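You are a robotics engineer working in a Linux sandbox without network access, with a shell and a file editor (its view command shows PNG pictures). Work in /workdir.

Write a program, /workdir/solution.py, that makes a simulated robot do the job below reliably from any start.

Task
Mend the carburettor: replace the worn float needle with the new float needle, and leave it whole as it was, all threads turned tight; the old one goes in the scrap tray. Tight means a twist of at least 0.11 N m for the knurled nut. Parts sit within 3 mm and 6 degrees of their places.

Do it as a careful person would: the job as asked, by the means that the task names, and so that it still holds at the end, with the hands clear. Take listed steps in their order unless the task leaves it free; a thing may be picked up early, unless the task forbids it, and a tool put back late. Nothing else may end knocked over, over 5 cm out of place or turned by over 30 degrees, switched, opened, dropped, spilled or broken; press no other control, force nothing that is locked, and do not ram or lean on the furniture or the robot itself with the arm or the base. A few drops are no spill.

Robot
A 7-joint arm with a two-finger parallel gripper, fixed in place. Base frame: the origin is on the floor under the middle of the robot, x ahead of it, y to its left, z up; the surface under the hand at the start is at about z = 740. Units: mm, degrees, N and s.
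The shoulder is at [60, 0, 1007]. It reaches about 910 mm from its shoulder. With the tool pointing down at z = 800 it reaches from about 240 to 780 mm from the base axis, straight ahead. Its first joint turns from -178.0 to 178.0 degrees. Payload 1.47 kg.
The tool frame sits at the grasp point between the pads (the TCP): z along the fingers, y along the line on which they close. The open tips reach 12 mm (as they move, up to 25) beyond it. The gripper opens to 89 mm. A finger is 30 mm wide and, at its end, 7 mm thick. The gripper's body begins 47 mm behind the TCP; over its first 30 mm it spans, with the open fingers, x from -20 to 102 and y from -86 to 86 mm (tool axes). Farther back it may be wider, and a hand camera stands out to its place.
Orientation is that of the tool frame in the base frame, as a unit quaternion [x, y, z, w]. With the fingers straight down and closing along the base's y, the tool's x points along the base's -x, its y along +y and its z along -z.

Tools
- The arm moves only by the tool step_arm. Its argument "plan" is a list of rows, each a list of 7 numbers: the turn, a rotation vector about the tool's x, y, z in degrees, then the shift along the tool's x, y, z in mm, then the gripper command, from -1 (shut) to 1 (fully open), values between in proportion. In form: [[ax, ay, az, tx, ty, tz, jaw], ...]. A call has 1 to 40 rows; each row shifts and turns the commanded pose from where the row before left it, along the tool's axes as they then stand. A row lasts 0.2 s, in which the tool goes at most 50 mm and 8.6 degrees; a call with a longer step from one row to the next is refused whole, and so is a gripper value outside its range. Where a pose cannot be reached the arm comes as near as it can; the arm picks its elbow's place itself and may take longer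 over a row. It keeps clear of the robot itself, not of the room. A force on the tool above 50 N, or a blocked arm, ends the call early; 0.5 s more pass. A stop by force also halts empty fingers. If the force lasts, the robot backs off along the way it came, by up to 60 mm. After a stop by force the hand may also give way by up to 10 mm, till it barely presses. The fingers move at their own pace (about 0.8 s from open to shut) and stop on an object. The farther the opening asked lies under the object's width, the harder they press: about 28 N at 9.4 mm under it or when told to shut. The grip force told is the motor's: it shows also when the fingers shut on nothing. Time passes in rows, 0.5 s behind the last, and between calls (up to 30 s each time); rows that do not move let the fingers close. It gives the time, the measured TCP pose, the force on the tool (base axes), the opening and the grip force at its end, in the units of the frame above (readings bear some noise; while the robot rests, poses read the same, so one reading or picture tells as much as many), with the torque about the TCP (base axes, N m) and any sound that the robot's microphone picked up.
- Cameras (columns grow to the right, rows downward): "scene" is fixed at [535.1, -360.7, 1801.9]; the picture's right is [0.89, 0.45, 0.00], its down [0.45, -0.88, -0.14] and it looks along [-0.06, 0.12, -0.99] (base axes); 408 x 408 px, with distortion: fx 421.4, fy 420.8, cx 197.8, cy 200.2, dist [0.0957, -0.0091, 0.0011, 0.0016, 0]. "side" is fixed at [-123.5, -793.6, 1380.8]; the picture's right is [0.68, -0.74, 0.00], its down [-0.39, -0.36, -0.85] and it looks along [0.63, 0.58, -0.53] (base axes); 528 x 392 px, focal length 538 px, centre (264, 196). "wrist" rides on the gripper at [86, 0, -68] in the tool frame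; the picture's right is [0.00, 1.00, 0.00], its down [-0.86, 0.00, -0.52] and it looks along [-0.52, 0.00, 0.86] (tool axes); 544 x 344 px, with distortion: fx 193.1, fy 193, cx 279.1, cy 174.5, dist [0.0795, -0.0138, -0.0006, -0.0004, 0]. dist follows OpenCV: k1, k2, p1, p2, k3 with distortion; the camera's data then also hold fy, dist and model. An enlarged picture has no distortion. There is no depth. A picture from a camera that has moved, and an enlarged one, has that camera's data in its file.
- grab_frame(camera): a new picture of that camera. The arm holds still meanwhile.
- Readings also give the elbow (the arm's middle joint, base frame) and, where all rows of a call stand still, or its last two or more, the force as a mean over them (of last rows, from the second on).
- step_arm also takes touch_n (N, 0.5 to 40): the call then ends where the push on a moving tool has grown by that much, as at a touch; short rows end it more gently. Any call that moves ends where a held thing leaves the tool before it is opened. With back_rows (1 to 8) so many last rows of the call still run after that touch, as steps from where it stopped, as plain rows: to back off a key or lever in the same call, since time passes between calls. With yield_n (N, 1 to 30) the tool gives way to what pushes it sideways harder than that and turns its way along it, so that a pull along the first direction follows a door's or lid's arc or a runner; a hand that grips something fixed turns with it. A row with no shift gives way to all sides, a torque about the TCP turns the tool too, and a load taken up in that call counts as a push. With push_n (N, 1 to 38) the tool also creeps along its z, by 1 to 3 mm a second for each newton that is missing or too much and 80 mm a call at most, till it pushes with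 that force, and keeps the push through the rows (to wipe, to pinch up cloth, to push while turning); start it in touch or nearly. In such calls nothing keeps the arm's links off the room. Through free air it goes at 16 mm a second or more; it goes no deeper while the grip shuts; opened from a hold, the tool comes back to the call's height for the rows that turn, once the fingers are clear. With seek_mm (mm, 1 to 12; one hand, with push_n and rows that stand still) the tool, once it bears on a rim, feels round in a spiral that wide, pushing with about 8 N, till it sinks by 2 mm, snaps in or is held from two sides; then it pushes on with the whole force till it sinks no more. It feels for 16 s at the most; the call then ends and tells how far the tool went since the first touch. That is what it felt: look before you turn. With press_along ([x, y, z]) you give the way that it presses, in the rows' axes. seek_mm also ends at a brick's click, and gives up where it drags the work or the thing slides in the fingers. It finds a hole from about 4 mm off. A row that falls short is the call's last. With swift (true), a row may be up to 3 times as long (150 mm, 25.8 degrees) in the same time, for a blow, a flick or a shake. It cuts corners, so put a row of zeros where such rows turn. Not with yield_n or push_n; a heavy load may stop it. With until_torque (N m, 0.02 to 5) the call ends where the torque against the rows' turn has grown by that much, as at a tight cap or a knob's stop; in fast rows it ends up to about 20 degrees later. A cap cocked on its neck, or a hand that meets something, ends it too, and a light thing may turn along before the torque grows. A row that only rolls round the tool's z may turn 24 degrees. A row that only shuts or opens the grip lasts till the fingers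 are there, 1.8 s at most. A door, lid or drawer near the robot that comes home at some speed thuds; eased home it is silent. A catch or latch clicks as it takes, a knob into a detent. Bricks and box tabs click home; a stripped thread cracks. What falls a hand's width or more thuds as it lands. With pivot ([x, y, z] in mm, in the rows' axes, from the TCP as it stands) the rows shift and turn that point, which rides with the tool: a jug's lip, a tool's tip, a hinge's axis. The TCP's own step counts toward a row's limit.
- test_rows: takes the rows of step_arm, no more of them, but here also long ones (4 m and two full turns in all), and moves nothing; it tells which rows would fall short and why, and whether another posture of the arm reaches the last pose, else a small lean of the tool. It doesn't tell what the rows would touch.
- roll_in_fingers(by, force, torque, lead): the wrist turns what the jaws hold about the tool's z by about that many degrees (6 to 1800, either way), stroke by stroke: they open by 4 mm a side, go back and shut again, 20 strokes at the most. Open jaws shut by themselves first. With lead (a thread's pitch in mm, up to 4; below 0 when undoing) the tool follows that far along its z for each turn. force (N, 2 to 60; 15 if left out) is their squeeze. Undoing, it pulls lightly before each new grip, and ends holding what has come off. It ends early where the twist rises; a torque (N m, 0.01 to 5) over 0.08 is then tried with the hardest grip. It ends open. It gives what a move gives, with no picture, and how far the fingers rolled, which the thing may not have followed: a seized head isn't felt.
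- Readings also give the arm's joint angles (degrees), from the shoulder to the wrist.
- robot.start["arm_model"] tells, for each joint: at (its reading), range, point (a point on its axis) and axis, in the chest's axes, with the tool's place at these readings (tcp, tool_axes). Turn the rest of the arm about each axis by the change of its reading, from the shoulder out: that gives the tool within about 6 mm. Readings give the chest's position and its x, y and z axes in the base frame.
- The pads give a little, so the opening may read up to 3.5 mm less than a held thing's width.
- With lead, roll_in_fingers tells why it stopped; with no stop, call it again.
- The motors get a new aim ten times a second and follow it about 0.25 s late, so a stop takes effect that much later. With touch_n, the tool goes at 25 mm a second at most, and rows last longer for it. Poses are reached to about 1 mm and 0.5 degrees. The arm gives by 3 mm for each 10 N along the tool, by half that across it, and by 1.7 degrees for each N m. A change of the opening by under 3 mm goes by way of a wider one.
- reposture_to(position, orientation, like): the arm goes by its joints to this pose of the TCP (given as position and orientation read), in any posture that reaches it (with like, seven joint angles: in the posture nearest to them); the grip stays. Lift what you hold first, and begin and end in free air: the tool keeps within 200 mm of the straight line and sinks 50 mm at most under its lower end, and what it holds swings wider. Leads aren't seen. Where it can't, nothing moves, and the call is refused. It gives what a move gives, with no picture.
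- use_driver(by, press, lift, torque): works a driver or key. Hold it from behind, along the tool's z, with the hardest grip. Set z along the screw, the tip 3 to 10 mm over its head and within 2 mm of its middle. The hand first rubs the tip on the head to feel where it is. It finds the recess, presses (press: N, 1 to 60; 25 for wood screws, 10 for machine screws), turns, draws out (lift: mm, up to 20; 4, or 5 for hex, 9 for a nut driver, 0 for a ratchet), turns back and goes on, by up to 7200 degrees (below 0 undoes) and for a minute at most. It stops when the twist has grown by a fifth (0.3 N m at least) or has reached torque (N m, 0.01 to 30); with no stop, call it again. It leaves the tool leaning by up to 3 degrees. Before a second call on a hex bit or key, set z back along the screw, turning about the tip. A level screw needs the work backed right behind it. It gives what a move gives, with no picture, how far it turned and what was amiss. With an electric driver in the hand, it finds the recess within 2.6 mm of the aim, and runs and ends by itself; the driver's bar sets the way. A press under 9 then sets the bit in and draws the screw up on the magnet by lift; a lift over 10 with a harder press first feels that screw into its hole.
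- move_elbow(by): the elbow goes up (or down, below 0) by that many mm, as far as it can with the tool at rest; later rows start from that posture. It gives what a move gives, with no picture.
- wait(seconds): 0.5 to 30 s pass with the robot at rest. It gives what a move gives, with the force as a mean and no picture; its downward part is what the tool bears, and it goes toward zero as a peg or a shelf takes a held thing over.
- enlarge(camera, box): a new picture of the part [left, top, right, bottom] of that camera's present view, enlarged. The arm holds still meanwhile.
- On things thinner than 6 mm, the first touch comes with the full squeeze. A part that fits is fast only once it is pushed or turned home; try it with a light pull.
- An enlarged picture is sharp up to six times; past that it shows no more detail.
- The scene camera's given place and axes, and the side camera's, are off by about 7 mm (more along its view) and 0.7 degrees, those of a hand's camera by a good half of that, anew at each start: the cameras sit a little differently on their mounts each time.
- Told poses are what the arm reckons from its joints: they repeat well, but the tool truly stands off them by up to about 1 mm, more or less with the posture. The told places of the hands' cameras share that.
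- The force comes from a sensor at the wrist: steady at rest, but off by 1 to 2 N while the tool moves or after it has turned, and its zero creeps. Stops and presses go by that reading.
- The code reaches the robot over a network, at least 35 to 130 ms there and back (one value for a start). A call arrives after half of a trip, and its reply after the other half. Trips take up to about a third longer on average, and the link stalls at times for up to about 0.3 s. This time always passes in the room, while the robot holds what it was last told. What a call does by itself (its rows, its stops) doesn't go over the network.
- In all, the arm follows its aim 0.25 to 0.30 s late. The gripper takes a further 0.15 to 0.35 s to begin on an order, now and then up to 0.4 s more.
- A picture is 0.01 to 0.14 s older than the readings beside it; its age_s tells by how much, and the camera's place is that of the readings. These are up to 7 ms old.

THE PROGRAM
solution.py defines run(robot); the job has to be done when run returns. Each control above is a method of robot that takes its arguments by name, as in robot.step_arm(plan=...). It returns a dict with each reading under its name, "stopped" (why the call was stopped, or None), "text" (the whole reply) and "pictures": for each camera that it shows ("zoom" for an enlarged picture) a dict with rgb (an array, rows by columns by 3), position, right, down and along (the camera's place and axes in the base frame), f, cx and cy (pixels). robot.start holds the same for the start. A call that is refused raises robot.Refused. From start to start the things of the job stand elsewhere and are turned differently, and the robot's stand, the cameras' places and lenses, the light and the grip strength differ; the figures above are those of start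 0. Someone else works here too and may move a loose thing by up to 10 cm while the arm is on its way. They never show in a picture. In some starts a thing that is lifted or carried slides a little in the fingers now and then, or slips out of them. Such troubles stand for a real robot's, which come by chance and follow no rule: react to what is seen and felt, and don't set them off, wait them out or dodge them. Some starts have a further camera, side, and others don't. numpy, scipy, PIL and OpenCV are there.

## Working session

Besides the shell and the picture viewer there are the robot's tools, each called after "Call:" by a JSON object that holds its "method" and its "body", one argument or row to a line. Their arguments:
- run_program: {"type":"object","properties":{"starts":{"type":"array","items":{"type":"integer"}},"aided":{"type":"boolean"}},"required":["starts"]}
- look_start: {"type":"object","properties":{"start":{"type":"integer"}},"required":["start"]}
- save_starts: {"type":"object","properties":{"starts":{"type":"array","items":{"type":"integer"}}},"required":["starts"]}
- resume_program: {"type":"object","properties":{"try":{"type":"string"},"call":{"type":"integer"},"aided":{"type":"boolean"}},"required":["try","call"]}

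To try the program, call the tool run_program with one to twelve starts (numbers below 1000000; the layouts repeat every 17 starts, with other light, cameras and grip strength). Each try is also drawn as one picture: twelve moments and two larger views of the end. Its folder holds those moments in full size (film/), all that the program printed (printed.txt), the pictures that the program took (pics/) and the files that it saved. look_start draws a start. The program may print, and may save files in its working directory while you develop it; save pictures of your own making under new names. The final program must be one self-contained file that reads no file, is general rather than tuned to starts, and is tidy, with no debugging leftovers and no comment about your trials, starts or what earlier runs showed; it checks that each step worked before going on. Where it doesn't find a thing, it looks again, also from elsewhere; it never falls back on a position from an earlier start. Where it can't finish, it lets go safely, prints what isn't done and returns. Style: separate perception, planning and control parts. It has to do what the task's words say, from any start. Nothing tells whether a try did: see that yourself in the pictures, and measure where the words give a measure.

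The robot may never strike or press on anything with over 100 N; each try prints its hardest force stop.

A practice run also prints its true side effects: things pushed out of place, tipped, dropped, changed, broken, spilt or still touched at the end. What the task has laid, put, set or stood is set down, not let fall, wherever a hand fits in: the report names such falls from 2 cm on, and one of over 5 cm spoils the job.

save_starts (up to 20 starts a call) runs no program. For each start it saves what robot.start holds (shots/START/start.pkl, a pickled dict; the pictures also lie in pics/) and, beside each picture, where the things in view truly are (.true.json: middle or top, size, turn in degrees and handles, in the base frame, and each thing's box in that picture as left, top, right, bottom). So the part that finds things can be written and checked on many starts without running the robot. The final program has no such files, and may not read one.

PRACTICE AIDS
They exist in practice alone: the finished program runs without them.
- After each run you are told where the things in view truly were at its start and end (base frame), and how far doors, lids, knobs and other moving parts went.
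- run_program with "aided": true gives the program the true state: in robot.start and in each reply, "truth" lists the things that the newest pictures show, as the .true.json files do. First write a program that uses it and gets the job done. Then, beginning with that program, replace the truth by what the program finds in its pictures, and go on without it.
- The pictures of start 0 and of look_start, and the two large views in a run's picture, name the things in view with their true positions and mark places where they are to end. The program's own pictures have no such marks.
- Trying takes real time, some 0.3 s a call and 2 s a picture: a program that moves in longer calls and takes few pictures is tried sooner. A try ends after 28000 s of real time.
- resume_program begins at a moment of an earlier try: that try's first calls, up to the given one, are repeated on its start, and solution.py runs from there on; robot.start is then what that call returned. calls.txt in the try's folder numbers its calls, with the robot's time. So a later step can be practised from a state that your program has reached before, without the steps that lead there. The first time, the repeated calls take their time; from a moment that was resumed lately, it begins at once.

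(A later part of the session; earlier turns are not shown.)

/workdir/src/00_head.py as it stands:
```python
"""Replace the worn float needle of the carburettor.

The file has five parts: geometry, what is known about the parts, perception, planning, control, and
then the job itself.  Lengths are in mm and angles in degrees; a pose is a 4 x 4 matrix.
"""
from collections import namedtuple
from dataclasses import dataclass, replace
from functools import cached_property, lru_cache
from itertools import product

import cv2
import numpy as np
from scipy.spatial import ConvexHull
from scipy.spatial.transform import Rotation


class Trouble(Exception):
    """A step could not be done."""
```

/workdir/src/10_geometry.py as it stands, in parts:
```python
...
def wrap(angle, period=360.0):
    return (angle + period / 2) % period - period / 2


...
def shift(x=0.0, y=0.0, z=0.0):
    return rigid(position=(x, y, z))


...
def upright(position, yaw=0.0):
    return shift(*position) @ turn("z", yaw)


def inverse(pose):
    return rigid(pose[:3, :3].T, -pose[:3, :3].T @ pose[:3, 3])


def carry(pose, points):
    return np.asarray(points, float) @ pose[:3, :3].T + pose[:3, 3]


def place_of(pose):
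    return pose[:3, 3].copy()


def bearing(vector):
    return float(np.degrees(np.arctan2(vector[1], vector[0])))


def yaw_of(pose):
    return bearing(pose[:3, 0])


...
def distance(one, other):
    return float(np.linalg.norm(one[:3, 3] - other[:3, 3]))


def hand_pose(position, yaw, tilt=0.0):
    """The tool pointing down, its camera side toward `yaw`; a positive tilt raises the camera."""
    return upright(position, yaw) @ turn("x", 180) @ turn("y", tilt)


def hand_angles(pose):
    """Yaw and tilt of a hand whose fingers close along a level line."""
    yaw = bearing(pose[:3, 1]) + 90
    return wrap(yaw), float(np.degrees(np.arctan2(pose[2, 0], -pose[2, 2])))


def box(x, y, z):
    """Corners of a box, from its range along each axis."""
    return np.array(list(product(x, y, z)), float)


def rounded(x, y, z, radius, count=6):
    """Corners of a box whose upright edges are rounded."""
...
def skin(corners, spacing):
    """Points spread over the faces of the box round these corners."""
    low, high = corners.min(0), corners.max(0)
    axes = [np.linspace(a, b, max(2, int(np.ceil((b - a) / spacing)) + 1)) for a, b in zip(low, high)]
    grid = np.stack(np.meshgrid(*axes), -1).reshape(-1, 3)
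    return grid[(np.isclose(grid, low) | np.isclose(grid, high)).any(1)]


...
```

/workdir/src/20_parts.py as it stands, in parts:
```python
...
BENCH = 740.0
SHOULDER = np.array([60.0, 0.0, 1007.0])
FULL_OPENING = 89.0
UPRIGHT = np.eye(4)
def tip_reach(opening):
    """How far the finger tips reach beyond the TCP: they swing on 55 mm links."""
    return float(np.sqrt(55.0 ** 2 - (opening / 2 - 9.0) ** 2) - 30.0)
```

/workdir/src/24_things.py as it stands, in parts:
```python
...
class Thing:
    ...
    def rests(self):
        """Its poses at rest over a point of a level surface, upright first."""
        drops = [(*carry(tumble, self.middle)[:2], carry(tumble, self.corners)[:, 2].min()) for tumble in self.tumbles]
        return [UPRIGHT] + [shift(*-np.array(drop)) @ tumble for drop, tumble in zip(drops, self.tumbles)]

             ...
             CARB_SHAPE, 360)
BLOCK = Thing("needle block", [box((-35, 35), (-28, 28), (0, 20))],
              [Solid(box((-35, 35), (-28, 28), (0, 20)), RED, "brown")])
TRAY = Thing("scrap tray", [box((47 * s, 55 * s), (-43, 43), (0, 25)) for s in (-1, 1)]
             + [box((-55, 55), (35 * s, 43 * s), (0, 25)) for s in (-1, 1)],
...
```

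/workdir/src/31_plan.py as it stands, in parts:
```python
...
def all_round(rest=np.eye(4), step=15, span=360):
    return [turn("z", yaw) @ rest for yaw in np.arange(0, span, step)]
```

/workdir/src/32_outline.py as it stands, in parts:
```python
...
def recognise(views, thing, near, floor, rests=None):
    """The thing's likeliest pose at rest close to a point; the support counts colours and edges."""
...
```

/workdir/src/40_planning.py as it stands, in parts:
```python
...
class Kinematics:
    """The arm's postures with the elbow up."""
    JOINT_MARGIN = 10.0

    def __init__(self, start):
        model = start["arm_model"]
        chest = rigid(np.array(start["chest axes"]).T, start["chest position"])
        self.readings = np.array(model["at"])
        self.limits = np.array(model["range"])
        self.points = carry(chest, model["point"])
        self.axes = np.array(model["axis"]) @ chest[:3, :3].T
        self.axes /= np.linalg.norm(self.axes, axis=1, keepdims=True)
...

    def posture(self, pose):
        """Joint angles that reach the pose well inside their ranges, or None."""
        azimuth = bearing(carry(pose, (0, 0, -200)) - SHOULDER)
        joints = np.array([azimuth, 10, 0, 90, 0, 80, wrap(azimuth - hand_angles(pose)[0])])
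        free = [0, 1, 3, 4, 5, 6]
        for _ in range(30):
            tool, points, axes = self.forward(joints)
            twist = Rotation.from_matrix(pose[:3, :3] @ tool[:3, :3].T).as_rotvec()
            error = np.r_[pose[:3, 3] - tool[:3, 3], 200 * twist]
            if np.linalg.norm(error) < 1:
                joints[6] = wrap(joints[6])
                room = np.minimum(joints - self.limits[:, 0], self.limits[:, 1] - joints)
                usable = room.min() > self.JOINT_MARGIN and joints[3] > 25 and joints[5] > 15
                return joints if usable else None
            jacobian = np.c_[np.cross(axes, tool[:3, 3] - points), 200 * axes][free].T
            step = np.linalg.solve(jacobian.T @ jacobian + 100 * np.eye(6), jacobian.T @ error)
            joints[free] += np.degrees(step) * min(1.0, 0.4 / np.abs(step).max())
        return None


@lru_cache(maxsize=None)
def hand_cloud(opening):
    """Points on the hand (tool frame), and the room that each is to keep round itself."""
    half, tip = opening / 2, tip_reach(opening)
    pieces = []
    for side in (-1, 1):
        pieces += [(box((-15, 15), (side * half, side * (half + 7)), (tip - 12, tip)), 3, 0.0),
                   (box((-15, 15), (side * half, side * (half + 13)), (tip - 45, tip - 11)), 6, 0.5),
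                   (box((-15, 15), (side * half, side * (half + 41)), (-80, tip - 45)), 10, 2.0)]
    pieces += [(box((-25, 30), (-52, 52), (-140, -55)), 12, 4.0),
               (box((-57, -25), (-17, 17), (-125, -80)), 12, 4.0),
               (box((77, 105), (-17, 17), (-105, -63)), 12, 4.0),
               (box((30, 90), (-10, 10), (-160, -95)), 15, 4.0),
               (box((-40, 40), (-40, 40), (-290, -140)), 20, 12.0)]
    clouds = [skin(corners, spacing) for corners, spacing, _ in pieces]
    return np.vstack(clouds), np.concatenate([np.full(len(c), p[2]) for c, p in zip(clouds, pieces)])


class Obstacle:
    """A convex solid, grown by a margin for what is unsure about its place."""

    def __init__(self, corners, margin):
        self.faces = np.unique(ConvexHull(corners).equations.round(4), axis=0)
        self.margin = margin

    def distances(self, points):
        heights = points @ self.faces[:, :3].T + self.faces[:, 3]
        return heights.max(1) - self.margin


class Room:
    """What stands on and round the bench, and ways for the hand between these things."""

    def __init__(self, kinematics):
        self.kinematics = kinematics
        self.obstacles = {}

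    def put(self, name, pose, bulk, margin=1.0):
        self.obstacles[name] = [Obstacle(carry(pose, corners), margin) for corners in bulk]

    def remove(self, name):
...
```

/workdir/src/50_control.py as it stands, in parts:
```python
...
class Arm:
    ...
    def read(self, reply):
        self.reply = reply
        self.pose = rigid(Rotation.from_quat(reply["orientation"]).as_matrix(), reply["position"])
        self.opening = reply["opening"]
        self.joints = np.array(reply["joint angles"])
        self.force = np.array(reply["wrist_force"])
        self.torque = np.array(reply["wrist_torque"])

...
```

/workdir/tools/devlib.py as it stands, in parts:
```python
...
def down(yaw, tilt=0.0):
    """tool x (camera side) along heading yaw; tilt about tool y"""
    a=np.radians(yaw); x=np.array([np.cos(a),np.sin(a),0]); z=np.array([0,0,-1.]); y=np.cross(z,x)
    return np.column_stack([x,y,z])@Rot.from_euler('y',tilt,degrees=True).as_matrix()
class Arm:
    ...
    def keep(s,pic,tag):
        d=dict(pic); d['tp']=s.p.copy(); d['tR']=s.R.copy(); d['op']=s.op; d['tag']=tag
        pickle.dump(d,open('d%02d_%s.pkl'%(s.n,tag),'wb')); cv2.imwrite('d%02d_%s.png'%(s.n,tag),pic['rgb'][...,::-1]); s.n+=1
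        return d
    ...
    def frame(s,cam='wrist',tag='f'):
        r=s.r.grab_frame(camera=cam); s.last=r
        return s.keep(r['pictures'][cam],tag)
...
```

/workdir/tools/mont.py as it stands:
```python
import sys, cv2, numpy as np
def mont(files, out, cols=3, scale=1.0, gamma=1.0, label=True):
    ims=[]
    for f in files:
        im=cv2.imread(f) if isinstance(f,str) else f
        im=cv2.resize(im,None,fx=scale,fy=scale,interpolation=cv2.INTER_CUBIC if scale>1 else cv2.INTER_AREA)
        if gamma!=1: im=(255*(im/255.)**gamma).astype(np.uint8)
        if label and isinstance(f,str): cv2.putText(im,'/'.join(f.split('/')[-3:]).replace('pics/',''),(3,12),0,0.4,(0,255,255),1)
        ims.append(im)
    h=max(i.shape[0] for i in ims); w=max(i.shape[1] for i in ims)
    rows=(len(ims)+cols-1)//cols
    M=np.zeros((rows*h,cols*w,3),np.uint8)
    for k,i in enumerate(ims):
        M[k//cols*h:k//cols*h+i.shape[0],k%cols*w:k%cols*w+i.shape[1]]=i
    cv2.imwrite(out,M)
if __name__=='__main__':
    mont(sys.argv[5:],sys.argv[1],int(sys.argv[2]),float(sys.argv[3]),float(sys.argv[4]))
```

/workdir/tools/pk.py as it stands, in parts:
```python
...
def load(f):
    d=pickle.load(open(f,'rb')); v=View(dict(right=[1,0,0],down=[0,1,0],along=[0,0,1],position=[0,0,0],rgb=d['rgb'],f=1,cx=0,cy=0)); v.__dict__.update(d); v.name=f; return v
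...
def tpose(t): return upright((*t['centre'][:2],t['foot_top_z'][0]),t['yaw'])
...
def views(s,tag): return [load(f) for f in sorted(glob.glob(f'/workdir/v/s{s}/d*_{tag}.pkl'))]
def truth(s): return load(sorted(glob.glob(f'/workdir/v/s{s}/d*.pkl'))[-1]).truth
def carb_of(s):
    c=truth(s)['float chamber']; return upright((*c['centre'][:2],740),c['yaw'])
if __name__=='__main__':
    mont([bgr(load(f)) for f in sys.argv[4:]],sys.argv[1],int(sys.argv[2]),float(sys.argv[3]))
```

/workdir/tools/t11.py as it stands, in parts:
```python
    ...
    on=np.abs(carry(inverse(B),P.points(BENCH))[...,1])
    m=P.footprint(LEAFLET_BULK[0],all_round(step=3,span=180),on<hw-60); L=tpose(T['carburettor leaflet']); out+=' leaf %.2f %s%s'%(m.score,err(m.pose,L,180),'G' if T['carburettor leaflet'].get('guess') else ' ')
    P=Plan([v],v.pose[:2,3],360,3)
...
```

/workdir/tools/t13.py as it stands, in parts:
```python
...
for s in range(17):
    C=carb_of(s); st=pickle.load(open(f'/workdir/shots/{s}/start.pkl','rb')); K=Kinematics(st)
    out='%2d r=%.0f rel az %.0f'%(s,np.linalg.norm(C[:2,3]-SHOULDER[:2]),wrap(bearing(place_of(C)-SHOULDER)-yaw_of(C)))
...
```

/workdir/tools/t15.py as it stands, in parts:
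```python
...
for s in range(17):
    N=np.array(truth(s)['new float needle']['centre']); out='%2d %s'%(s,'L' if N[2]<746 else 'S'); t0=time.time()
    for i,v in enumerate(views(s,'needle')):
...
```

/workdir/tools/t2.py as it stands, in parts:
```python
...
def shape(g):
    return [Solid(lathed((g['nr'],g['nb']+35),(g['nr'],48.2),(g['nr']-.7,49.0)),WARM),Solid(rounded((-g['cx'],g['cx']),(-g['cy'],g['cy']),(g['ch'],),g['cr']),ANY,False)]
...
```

```bash
cd /workdir && python3 - <<'EOF'
p='/workdir/src/40_planning.py'
s=open(p).read()
s=s[:s.index('@lru_cache')]
s=s.replace('''    JOINT_MARGIN = 10.0
''','').replace('def posture(self, pose):\n        """Joint angles that reach the pose well inside their ranges, or None."""','def posture(self, pose, margin=15.0):\n        """Joint angles that reach the pose with a margin to their ends, or None."""').replace('room.min() > self.JOINT_MARGIN and joints[3] > 25 and joints[5] > 15','min(room.min(), joints[3] - 12, joints[5] - 2) > margin')
s+='''@lru_cache(maxsize=None)
def hand_cloud(opening):
    """Points on the hand (tool frame), and the room that each is to keep round itself."""
    half, tip = opening / 2, tip_reach(opening)
    pieces = []
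    for side in (-1, 1):
        end = rounded((-16, 16), (tip - 16, tip - 0.7), (side * half, side * (half + 7)), 2.7)[:, [0, 2, 1]]
        pieces += [(end, 0.0), (skin(box((-14, 14), (side * half, side * (half + 7)), (tip - 12, tip - 0.7)), 4), 0.0),
                   (skin(box((-16, 16), (side * half, side * (half + 7)), (tip - 45, tip - 8)), 7), 0.6),
                   (skin(box((-8, 8), (side * (half + 7), side * (half + 14)), (tip - 45, tip - 11)), 7), 0.6),
                   (skin(box((-15, 15), (side * half, side * (half + 41)), (-80, tip - 45)), 11), 2.0)]
    pieces += [(skin(box((-25, 30), (-52, 52), (-140, -55)), 14), 4.0),
               (skin(box((-57, -25), (-17, 17), (-125, -80)), 12), 4.0),
               (skin(box((77, 105), (-17, 17), (-105, -63)), 12), 4.0),
               (skin(box((30, 90), (-10, 10), (-160, -95)), 20), 4.0),
               (skin(box((-40, 40), (-40, 40), (-290, -140)), 27), 10.0)]
    return (np.vstack([points for points, _ in pieces]),
            np.concatenate([np.full(len(points), margin) for points, margin in pieces]))


class Obstacle:
    """A convex solid, grown by a margin for what is unsure about its place."""

    def __init__(self, corners, margin):
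        faces = np.unique(ConvexHull(corners).equations.round(4), axis=0)
        self.normals, self.offsets = faces[:, :3], faces[:, 3:] - margin

    def heights(self, points):
        return self.normals @ np.atleast_2d(points).T + self.offsets

    def hides(self, eye, points):
        """Whether the line from the eye to each point passes through the solid."""
        near, far = self.heights(eye), self.heights(points)
        crossing = near / np.where(near == far, 1e-9, near - far)
        enter = np.where(near > 0, np.where(far > 0, 2.0, crossing), 0.0).max(0)
        leave = np.where((near <= 0) & (far > 0), crossing, 1.0).min(0)
        return enter < leave


class Room:
    """What stands on and round the bench, and where that leaves room for the hand."""

    def __init__(self, kinematics):
        self.kinematics = kinematics
        self.poses, self.obstacles = {}, {}
        self.floor = BENCH
        self.bench, self.half_width = UPRIGHT, np.inf

    def put(self, thing, pose, margin=1.0):
        self.poses[thing] = pose
        self.obstacles[thing] = [Obstacle(carry(pose, corners), margin) for corners in thing.bulk]

    def remove(self, thing):
        self.poses.pop(thing, None)
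        self.obstacles.pop(thing, None)

    def home(self, thing):
        return self.poses[CARB] @ thing.home

    def solids(self, ignore):
        return [solid for thing, solids in self.obstacles.items() if thing not in ignore for solid in solids]

    def distances(self, points, ignore=()):
        flat, nearest = np.reshape(points, (-1, 3)), 500.0
        for solid in self.solids(ignore):
            nearest = np.minimum(nearest, solid.heights(flat).max(0))
        return np.broadcast_to(nearest, len(flat)).reshape(np.shape(points)[:-1])

    def in_sight(self, eye, points, ignore=()):
        flat = np.reshape(points, (-1, 3))
        hidden = np.zeros(len(flat), bool)
        for solid in self.solids(ignore):
            hidden |= solid.hides(eye, flat)
        return ~hidden.reshape(np.shape(points)[:-1])

    def on_bench(self, points, inset):
        return np.abs(carry(inverse(self.bench), points)[..., 1]) < self.half_width - inset

    def over_bench(self, pose, opening):
        """Whether the hand stays off the bench's top."""
        cloud, margins = hand_cloud(round(opening))
        return (cloud @ pose[2, :3] + pose[2, 3] - margins).min() > self.floor - 0.3

    def clearance(self, pose, opening, ignore=(), caution=1.0):
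        """The least room left round the hand, beyond `caution` times the room that it is to keep."""
        if not self.over_bench(pose, opening):
            return -np.inf
        cloud, margins = hand_cloud(round(opening))
        return float((self.distances(carry(pose, cloud), ignore) - caution * margins).min())

    def allows(self, pose, opening, ignore=(), caution=1.0):
        return self.clearance(pose, opening, ignore, caution) >= 0 and self.kinematics.posture(pose) is not None


'''
open(p,'w').write(s)
EOF
cat > src/42_routes.py <<'EOF'
# ---- Ways for the hand -------------------------------------------------------------------------------

def at_height(pose, z):
    return shift(z=z - pose[2, 3]) @ pose


def glide(kinematics, start, goal, stride=14.0, swing=6.0):
    """Poses from start to goal; the hand turns the way that keeps the wrist off its ends."""
    (yaw0, tilt0), (yaw1, tilt1) = hand_angles(start), hand_angles(goal)
    change, ends = wrap(yaw1 - yaw0), [kinematics.posture(pose, 0.0) for pose in (start, goal)]
    if ends[0] is not None and ends[1] is not None:
        expected = wrap(ends[1][0] - ends[0][0]) - (ends[1][6] - ends[0][6])
        change += 360 * round((expected - change) / 360)
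    count = int(np.ceil(max(distance(start, goal) / stride, np.hypot(change, tilt1 - tilt0) / swing, 1)))
    return [hand_pose(place_of(start) + s * (place_of(goal) - place_of(start)),
                      yaw0 + s * change, tilt0 + s * (tilt1 - tilt0)) for s in np.linspace(0, 1, count + 1)]


def route(room, start, goal, opening, load=None):
    """The lowest clear way up, across and down, as the poses across; `load` has points in the tool frame."""
    def clear(pose):
        return room.clearance(pose, opening) >= least and (
            load is None or room.distances(carry(pose, load)).min() > 4 and carry(pose, load)[:, 2].min() > room.floor)

    def passable(poses):
        return (all(clear(pose) for pose in poses[::-5] + poses)
                and all(room.kinematics.posture(pose, 3.0) is not None for pose in poses[3::3]))

    least = min(4.0, max(0.0, min(room.clearance(end, opening) for end in (start, goal))))
    open_space = carry(room.bench, (0, -room.half_width / 2, 0))
    lowest = max(start[2, 3], goal[2, 3])
    for z in np.arange(lowest, max(lowest + 1, BENCH + 380), 15.0):
        first, last = at_height(start, z), at_height(goal, z)
        ways = [[first, last]] + [[first, *(hand_pose((*pivot[:2], z), hand_angles(end)[0]) for end in (start, goal)),
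                                   last] for pivot in (place_of(start), place_of(goal), open_space)]
        for corners in ways if clear(first) and clear(last) else ():
            poses = [pose for pair in zip(corners, corners[1:]) for pose in glide(room.kinematics, *pair)]
            if passable(poses):
                return poses
    return None


def vantages(room, mount, points, reach, yaw, opening, ignore=()):
    """Hand poses from which the camera sees the points from `reach` away or more, nearest to `yaw` first."""
    sight = (-np.sin(np.radians(20)), 0, np.cos(np.radians(20)))
    for tilt, farther in ((0, 0), (0, 55), (15, 55), (0, 130), (-15, 55), (20, 130)):
        for swing in sorted(range(-150, 181, 30), key=abs):
            hand = hand_pose((0, 0, 0), yaw + swing, tilt)
            eye = points.mean(0) - (reach + farther) * carry(hand, sight)
            hand = shift(*eye - place_of(hand @ mount)) @ hand
            if room.in_sight(eye, points, ignore).all() and room.allows(hand, opening, caution=2.5):
                yield hand


def overlooks(room, mount, point, yaw):
    """Hand poses that hold the camera high over a point, looking down."""
    for swing, (aside, tilt) in product((0, 90, -90, 180), ((0, 31), (-50, 38), (70, 20))):
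        hand = hand_pose((0, 0, 0), yaw + swing, tilt)
        eye = carry(upright((*point[:2], BENCH), yaw + swing), (aside, 0, 430))
        hand = shift(*eye - place_of(hand @ mount)) @ hand
        if room.allows(hand, FULL_OPENING, caution=2.5):
            yield hand


def turning_range(room, pose, opening, ignore):
    """The widest range of yaws, half a turn at most, through which the hand can roll at this place."""
    azimuth = bearing(place_of(pose) - SHOULDER)
    yaws = azimuth + np.arange(-145.0, 146.0, 5.0)
    for caution, needed in ((3.0, 150), (2.0, 90), (1.0, 30)):
        free = [room.allows(hand_pose(place_of(pose), yaw), opening, ignore, caution) for yaw in yaws]
        for steps in range(36, needed // 5 - 1, -1):
            firsts = [first for first in range(len(yaws) - steps) if all(free[first:first + steps + 1])]
            if firsts:
                return yaws[firsts[len(firsts) // 2]], yaws[firsts[len(firsts) // 2] + steps]
    raise Trouble("there is no room to turn the nut")


EOF
cat > src/44_moves.py <<'EOF'
# ---- Moves of a part ---------------------------------------------------------------------------------

Move = namedtuple("Move", "source grip goal")
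APPROACH = 30.0
TILTS = (0, 10, -10, 20, -20, 30, -30, 35, -35, 40, -40, 45, 50, 55, 60)
PAD_POINTS = ((0, 15), (-7, 10), (7, 10), (0, 7), (-11, 6), (11, 6), (-10, 3.6), (10, 3.6), (-13, 3.6), (13, 3.6))


def is_upright(pose):
    return pose[2, 2] > 0.9


def fitting_grips(thing, pose, yaw):
    """The grips that serve on the carburettor, with the twin of the pose that each is meant for."""
    pairs = list(product(thing.twins(pose), thing.grips)) if is_upright(pose) else []
    return sorted(pairs, key=lambda pair: (pair[1].width, abs(wrap(yaw_of(pair[0] @ pair[1].frame) - yaw))))


def loose_grips(thing, pose, yaw):
    """All other ways to hold the part, the firm ones with an upright hand first."""
    for tilt, pinch in product(TILTS, thing.pinches):
        twins = thing.twins(pose) if is_upright(pose) or is_upright(pose @ ON_HEAD) else [pose]
        headings = [(twin, bearing(twin[:3, :3] @ pinch.axis) + side) for twin in twins for side in (90, -90)
                    if abs(twin[2, :3] @ pinch.axis) < 0.2 and (side > 0 or len(twins) == 1)]
        headings.sort(key=lambda pair: abs(wrap(pair[1] - yaw)))
        for (x, depth), point, (twin, heading) in product(PAD_POINTS, pinch.points, headings):
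            hand = hand_pose(carry(twin, point), heading, tilt) @ shift(-x, 0, depth - tip_reach(pinch.width))
            yield twin, Grip(inverse(twin) @ hand, pinch.width, min(pinch.width + 12, FULL_OPENING - 3))


def choose_move(room, thing, grips, goals):
    """The first grip with which the part can be taken up and put at one of the goals, or None."""
    def roomy(hand, grip):
        return (all(room.clearance(hand @ shift(z=-back), grip.gap, [thing], caution) >= 0
                    for back in (0, APPROACH / 2, APPROACH)) and room.kinematics.posture(hand) is not None)

    def level(hand, grip):
        return abs(hand[2, 1]) < 0.25 and hand[2, 2] < 0.05 and room.over_bench(hand, grip.width)

    grips = [(source, grip) for source, grip in grips
             if goals and level(source @ grip.frame, grip) and level(goals[0] @ grip.frame, grip)]
    for caution in (2.5, 1.0):
        hopeless = []
        for source, grip in grips:
            if any(np.allclose(grip.frame, frame, atol=0.01) for frame in hopeless):
                continue
            if roomy(source @ grip.frame, grip):
                turn_to = yaw_of(source @ grip.frame)
                for goal in sorted(goals, key=lambda goal: abs(wrap(yaw_of(goal @ grip.frame) - turn_to)) // 45):
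                    if roomy(goal @ grip.frame, grip):
                        return Move(source, grip, goal)
                hopeless.append(grip.frame)
    return None


def free_places(room, thing, rest, count=8):
    """Poses for a part on the open bench, well within reach and close to the carburettor."""
    carb = room.poses[CARB]
    points = carry(carb, box(range(-300, 301, 15), range(-195, 196, 15), [0]))
    spare = room.distances(points + (0, 0, 3), [thing]) - thing.radius
    reach = np.linalg.norm(points[:, :2] - SHOULDER[:2], axis=1)
    usable = room.on_bench(points, 45 + thing.radius) & (spare > 32) & (reach > 340)
    usable &= room.distances(points, [other for other in room.poses if other is not CARB]) > 55 + thing.radius / 2
    cost = np.linalg.norm(points - place_of(carb), axis=1) + 0.5 * np.abs(reach - 450)
    chosen = points[usable][np.argsort(cost[usable])][:3 * count:3]
    return [shift(*point) @ attitude for point in chosen for attitude in all_round(rest, 30)]


def next_move(room, thing, pose, yaw, goals, fitting):
    """A move to one of the goals, or else one that makes such a move possible."""
    def grips(also_loose=True):
        return chain(fitting_grips(thing, pose, yaw), loose_grips(thing, pose, yaw) if also_loose else ())

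    def stages():
        yield goals, not fitting
        yield free_places(room, thing, UPRIGHT), True
        if thing is NEW_NEEDLE and not is_upright(pose) and distance(room.poses[CHAMBER], room.home(CHAMBER)) < 3:
            yield thing.twins(room.home(CHAMBER) @ shift(-24, 0, 33.1)), True
        nearer = [rest for rest in thing.rests[1:] if rest[2, 2] > pose[2, 2] + 0.5]
        same = [rest for rest in thing.rests[1:] if np.allclose(rest[2, :3], pose[2, :3], atol=0.2)]
        for rest in nearer + same + thing.rests[1:]:
            yield free_places(room, thing, rest), True

    for places, also_loose in stages():
        move = choose_move(room, thing, grips(also_loose), places)
        if move:
            return move
    raise Trouble(f"the hand cannot get at the {thing.name}")


EOF
sed -i 's/^from itertools import product/from itertools import chain, product/' src/00_head.py
cat > tools/t16.py <<'EOF'
from pk import *
import time
LYING={1:None}
def build(s):
    C=carb_of(s); st=pickle.load(open(f'/workdir/shots/{s}/start.pkl','rb')); room=Room(Kinematics(st)); T=truth(s)
    room.bench,room.half_width=C@shift(y=19),218
    room.put(CARB,C); room.put(CHAMBER,room.home(CHAMBER)); room.put(NUT,room.home(NUT)); room.put(WALL,C@shift(y=237),10)
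    room.put(LEAFLET,tpose(T['carburettor leaflet']),6); room.put(TRAY,tpose(T['scrap tray']),2); room.put(BLOCK,tpose(T['needle block']),2)
    t=T['new float needle']; N=np.array(t['centre'])
    if N[2]<746:
        vs=views(s,'needle'); f=max((recognise([v],NEW_NEEDLE,N,740,[NEW_NEEDLE.rests[1]]) for v in vs),key=lambda f:f.support); P=f.pose; P=shift(*(N-carry(P,(0,0,10)))[:2],0)@P; P[2,3]=743.5
    else: P=upright((*N[:2],740))
    room.put(NEW_NEEDLE,P)
    return room,C,P
def show(C,m):
    if m is None: return 'none'
    a,b=m.source@m.grip.frame,m.goal@m.grip.frame; I=inverse(C)
    return 'w%d yaw %4.0f tilt %3.0f -> %s yaw %4.0f tilt %3.0f up %.0f pad %s'%(m.grip.width,*hand_angles(I@a),np.round(place_of(I@m.goal)),*hand_angles(I@b),m.goal[2,2],np.round(carry(inverse(m.grip.frame),(0,0,14))[[0,2]],1))
if __name__=='__main__':
  for s in range(17):
    room,C,P=build(s); t0=time.time()
    print(s,'turn',np.round(wrap(np.array(turning_range(room,room.home(NUT)@NUT.grips[0].frame,34,[NUT]))-yaw_of(C))))
    for k in range(4):
        if is_upright(P) and P[2,3]<745:
            room.remove(CHAMBER); room.remove(NUT)
        try: m=next_move(room,NEW_NEEDLE,P,yaw_of(C)+180,[room.home(NEW_NEEDLE)] if CHAMBER not in room.poses else [],True)
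        except Exception as e: print('   ',repr(e)); break
        print('   ',show(C,m),'%.1fs'%(time.time()-t0)); P=m.goal; room.put(NEW_NEEDLE,P)
        if distance(P,room.home(NEW_NEEDLE))<1: break
EOF
python3 tools/t16.py
```

```text
0 turn [-19. 161.]
    w7 yaw -180 tilt   0 -> [16.  0. 72.] yaw    0 tilt   0 up 1 pad [-8.  23.5] 0.1s
1 turn [ -5. 175.]
    w7 yaw  153 tilt  30 -> [   7. -112.    4.] yaw  135 tilt  30 up 0 pad [-9.5 23.1] 0.5s
    w7 yaw  135 tilt   0 -> [-24.   0. 105.] yaw   15 tilt  90 up 1 pad [-10.   21.1] 0.9s
    w7 yaw -180 tilt   0 -> [  -0. -105.    0.] yaw  165 tilt   0 up 1 pad [-8.  23.5] 2.0s
    w7 yaw -180 tilt   0 -> [16.  0. 72.] yaw    0 tilt   0 up 1 pad [-8.  23.5] 2.0s
2 turn [-12. 168.]
    w7 yaw  106 tilt   0 -> [-24.   0. 105.] yaw -165 tilt -90 up 1 pad [10.  21.1] 0.4s
    w7 yaw -180 tilt   0 -> [-15. 105.   0.] yaw  150 tilt   0 up 1 pad [-8.  23.5] 1.4s
    w7 yaw -180 tilt   0 -> [16.  0. 72.] yaw -180 tilt   0 up 1 pad [ 8.  23.5] 1.4s
3 turn [-23. 157.]
    w7 yaw -180 tilt   0 -> [16. -0. 72.] yaw    0 tilt   0 up 1 pad [-8.  23.5] 0.1s
4 turn [-12. 168.]
    w7 yaw  -90 tilt   0 -> [-24.   0. 105.] yaw    0 tilt  90 up 1 pad [-10.   21.1] 0.6s
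    w7 yaw -180 tilt   0 -> [-15. 105.   0.] yaw  150 tilt   0 up 1 pad [-8.  23.5] 1.6s
    w7 yaw -180 tilt   0 -> [16.  0. 72.] yaw -180 tilt   0 up 1 pad [ 8.  23.5] 1.6s
5 turn [-28. 152.]
    w7 yaw -180 tilt   0 -> [16.  0. 72.] yaw    0 tilt   0 up 1 pad [-8.  23.5] 0.1s
6 turn [-10. 170.]
    w7 yaw  135 tilt   0 -> [16.  0. 72.] yaw -180 tilt   0 up 1 pad [ 8.  23.5] 0.1s
7 turn [  74. -136.]
    w7 yaw -165 tilt   0 -> [16.  0. 72.] yaw -180 tilt   0 up 1 pad [ 8.  23.5] 0.1s
8 turn [  65. -135.]
    w7 yaw -165 tilt   0 -> [16.  0. 72.] yaw    0 tilt   0 up 1 pad [-8.  23.5] 0.1s
9 turn [-34. 146.]
    w7 yaw -180 tilt   0 -> [16.  0. 72.] yaw    0 tilt   0 up 1 pad [-8.  23.5] 0.1s
10 turn [-14. 166.]
    w7 yaw  165 tilt   0 -> [-24.   0. 105.] yaw    0 tilt  90 up 1 pad [-10.   21.1] 0.3s
    w7 yaw -180 tilt   0 -> [  15. -105.    0.] yaw  150 tilt   0 up 1 pad [-8.  23.5] 1.3s
    w7 yaw -180 tilt   0 -> [16.  0. 72.] yaw    0 tilt   0 up 1 pad [-8.  23.5] 1.3s
11 turn [-31. 149.]
    w7 yaw -180 tilt   0 -> [16.  0. 72.] yaw    0 tilt   0 up 1 pad [-8.  23.5] 0.1s
12 turn [-34. 146.]
    w7 yaw -180 tilt   0 -> [16.  0. 72.] yaw    0 tilt   0 up 1 pad [-8.  23.5] 0.1s
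13 turn [ -5. 175.]
    Trouble('the hand cannot get at the new needle')
14 turn [ -5. 175.]
    w7 yaw  174 tilt   0 -> [-24.   0. 105.] yaw    0 tilt  90 up 1 pad [-10.   21.1] 0.4s
    w7 yaw -180 tilt   0 -> [  -0. -105.    0.] yaw  165 tilt   0 up 1 pad [-8.  23.5] 1.6s
    w7 yaw -180 tilt   0 -> [16.  0. 72.] yaw    0 tilt   0 up 1 pad [-8.  23.5] 1.6s
15 turn [-28. 152.]
    w7 yaw  120 tilt   0 -> [-15. 105.   0.] yaw  120 tilt   0 up 1 pad [-11.   18.7] 2.2s
    w7 yaw -180 tilt   0 -> [16.  0. 72.] yaw -180 tilt   0 up 1 pad [ 8.  23.5] 2.2s
16 turn [-14. 166.]
    w7 yaw -180 tilt   0 -> [16.  0. 72.] yaw    0 tilt   0 up 1 pad [-8.  23.5] 0.2s
```

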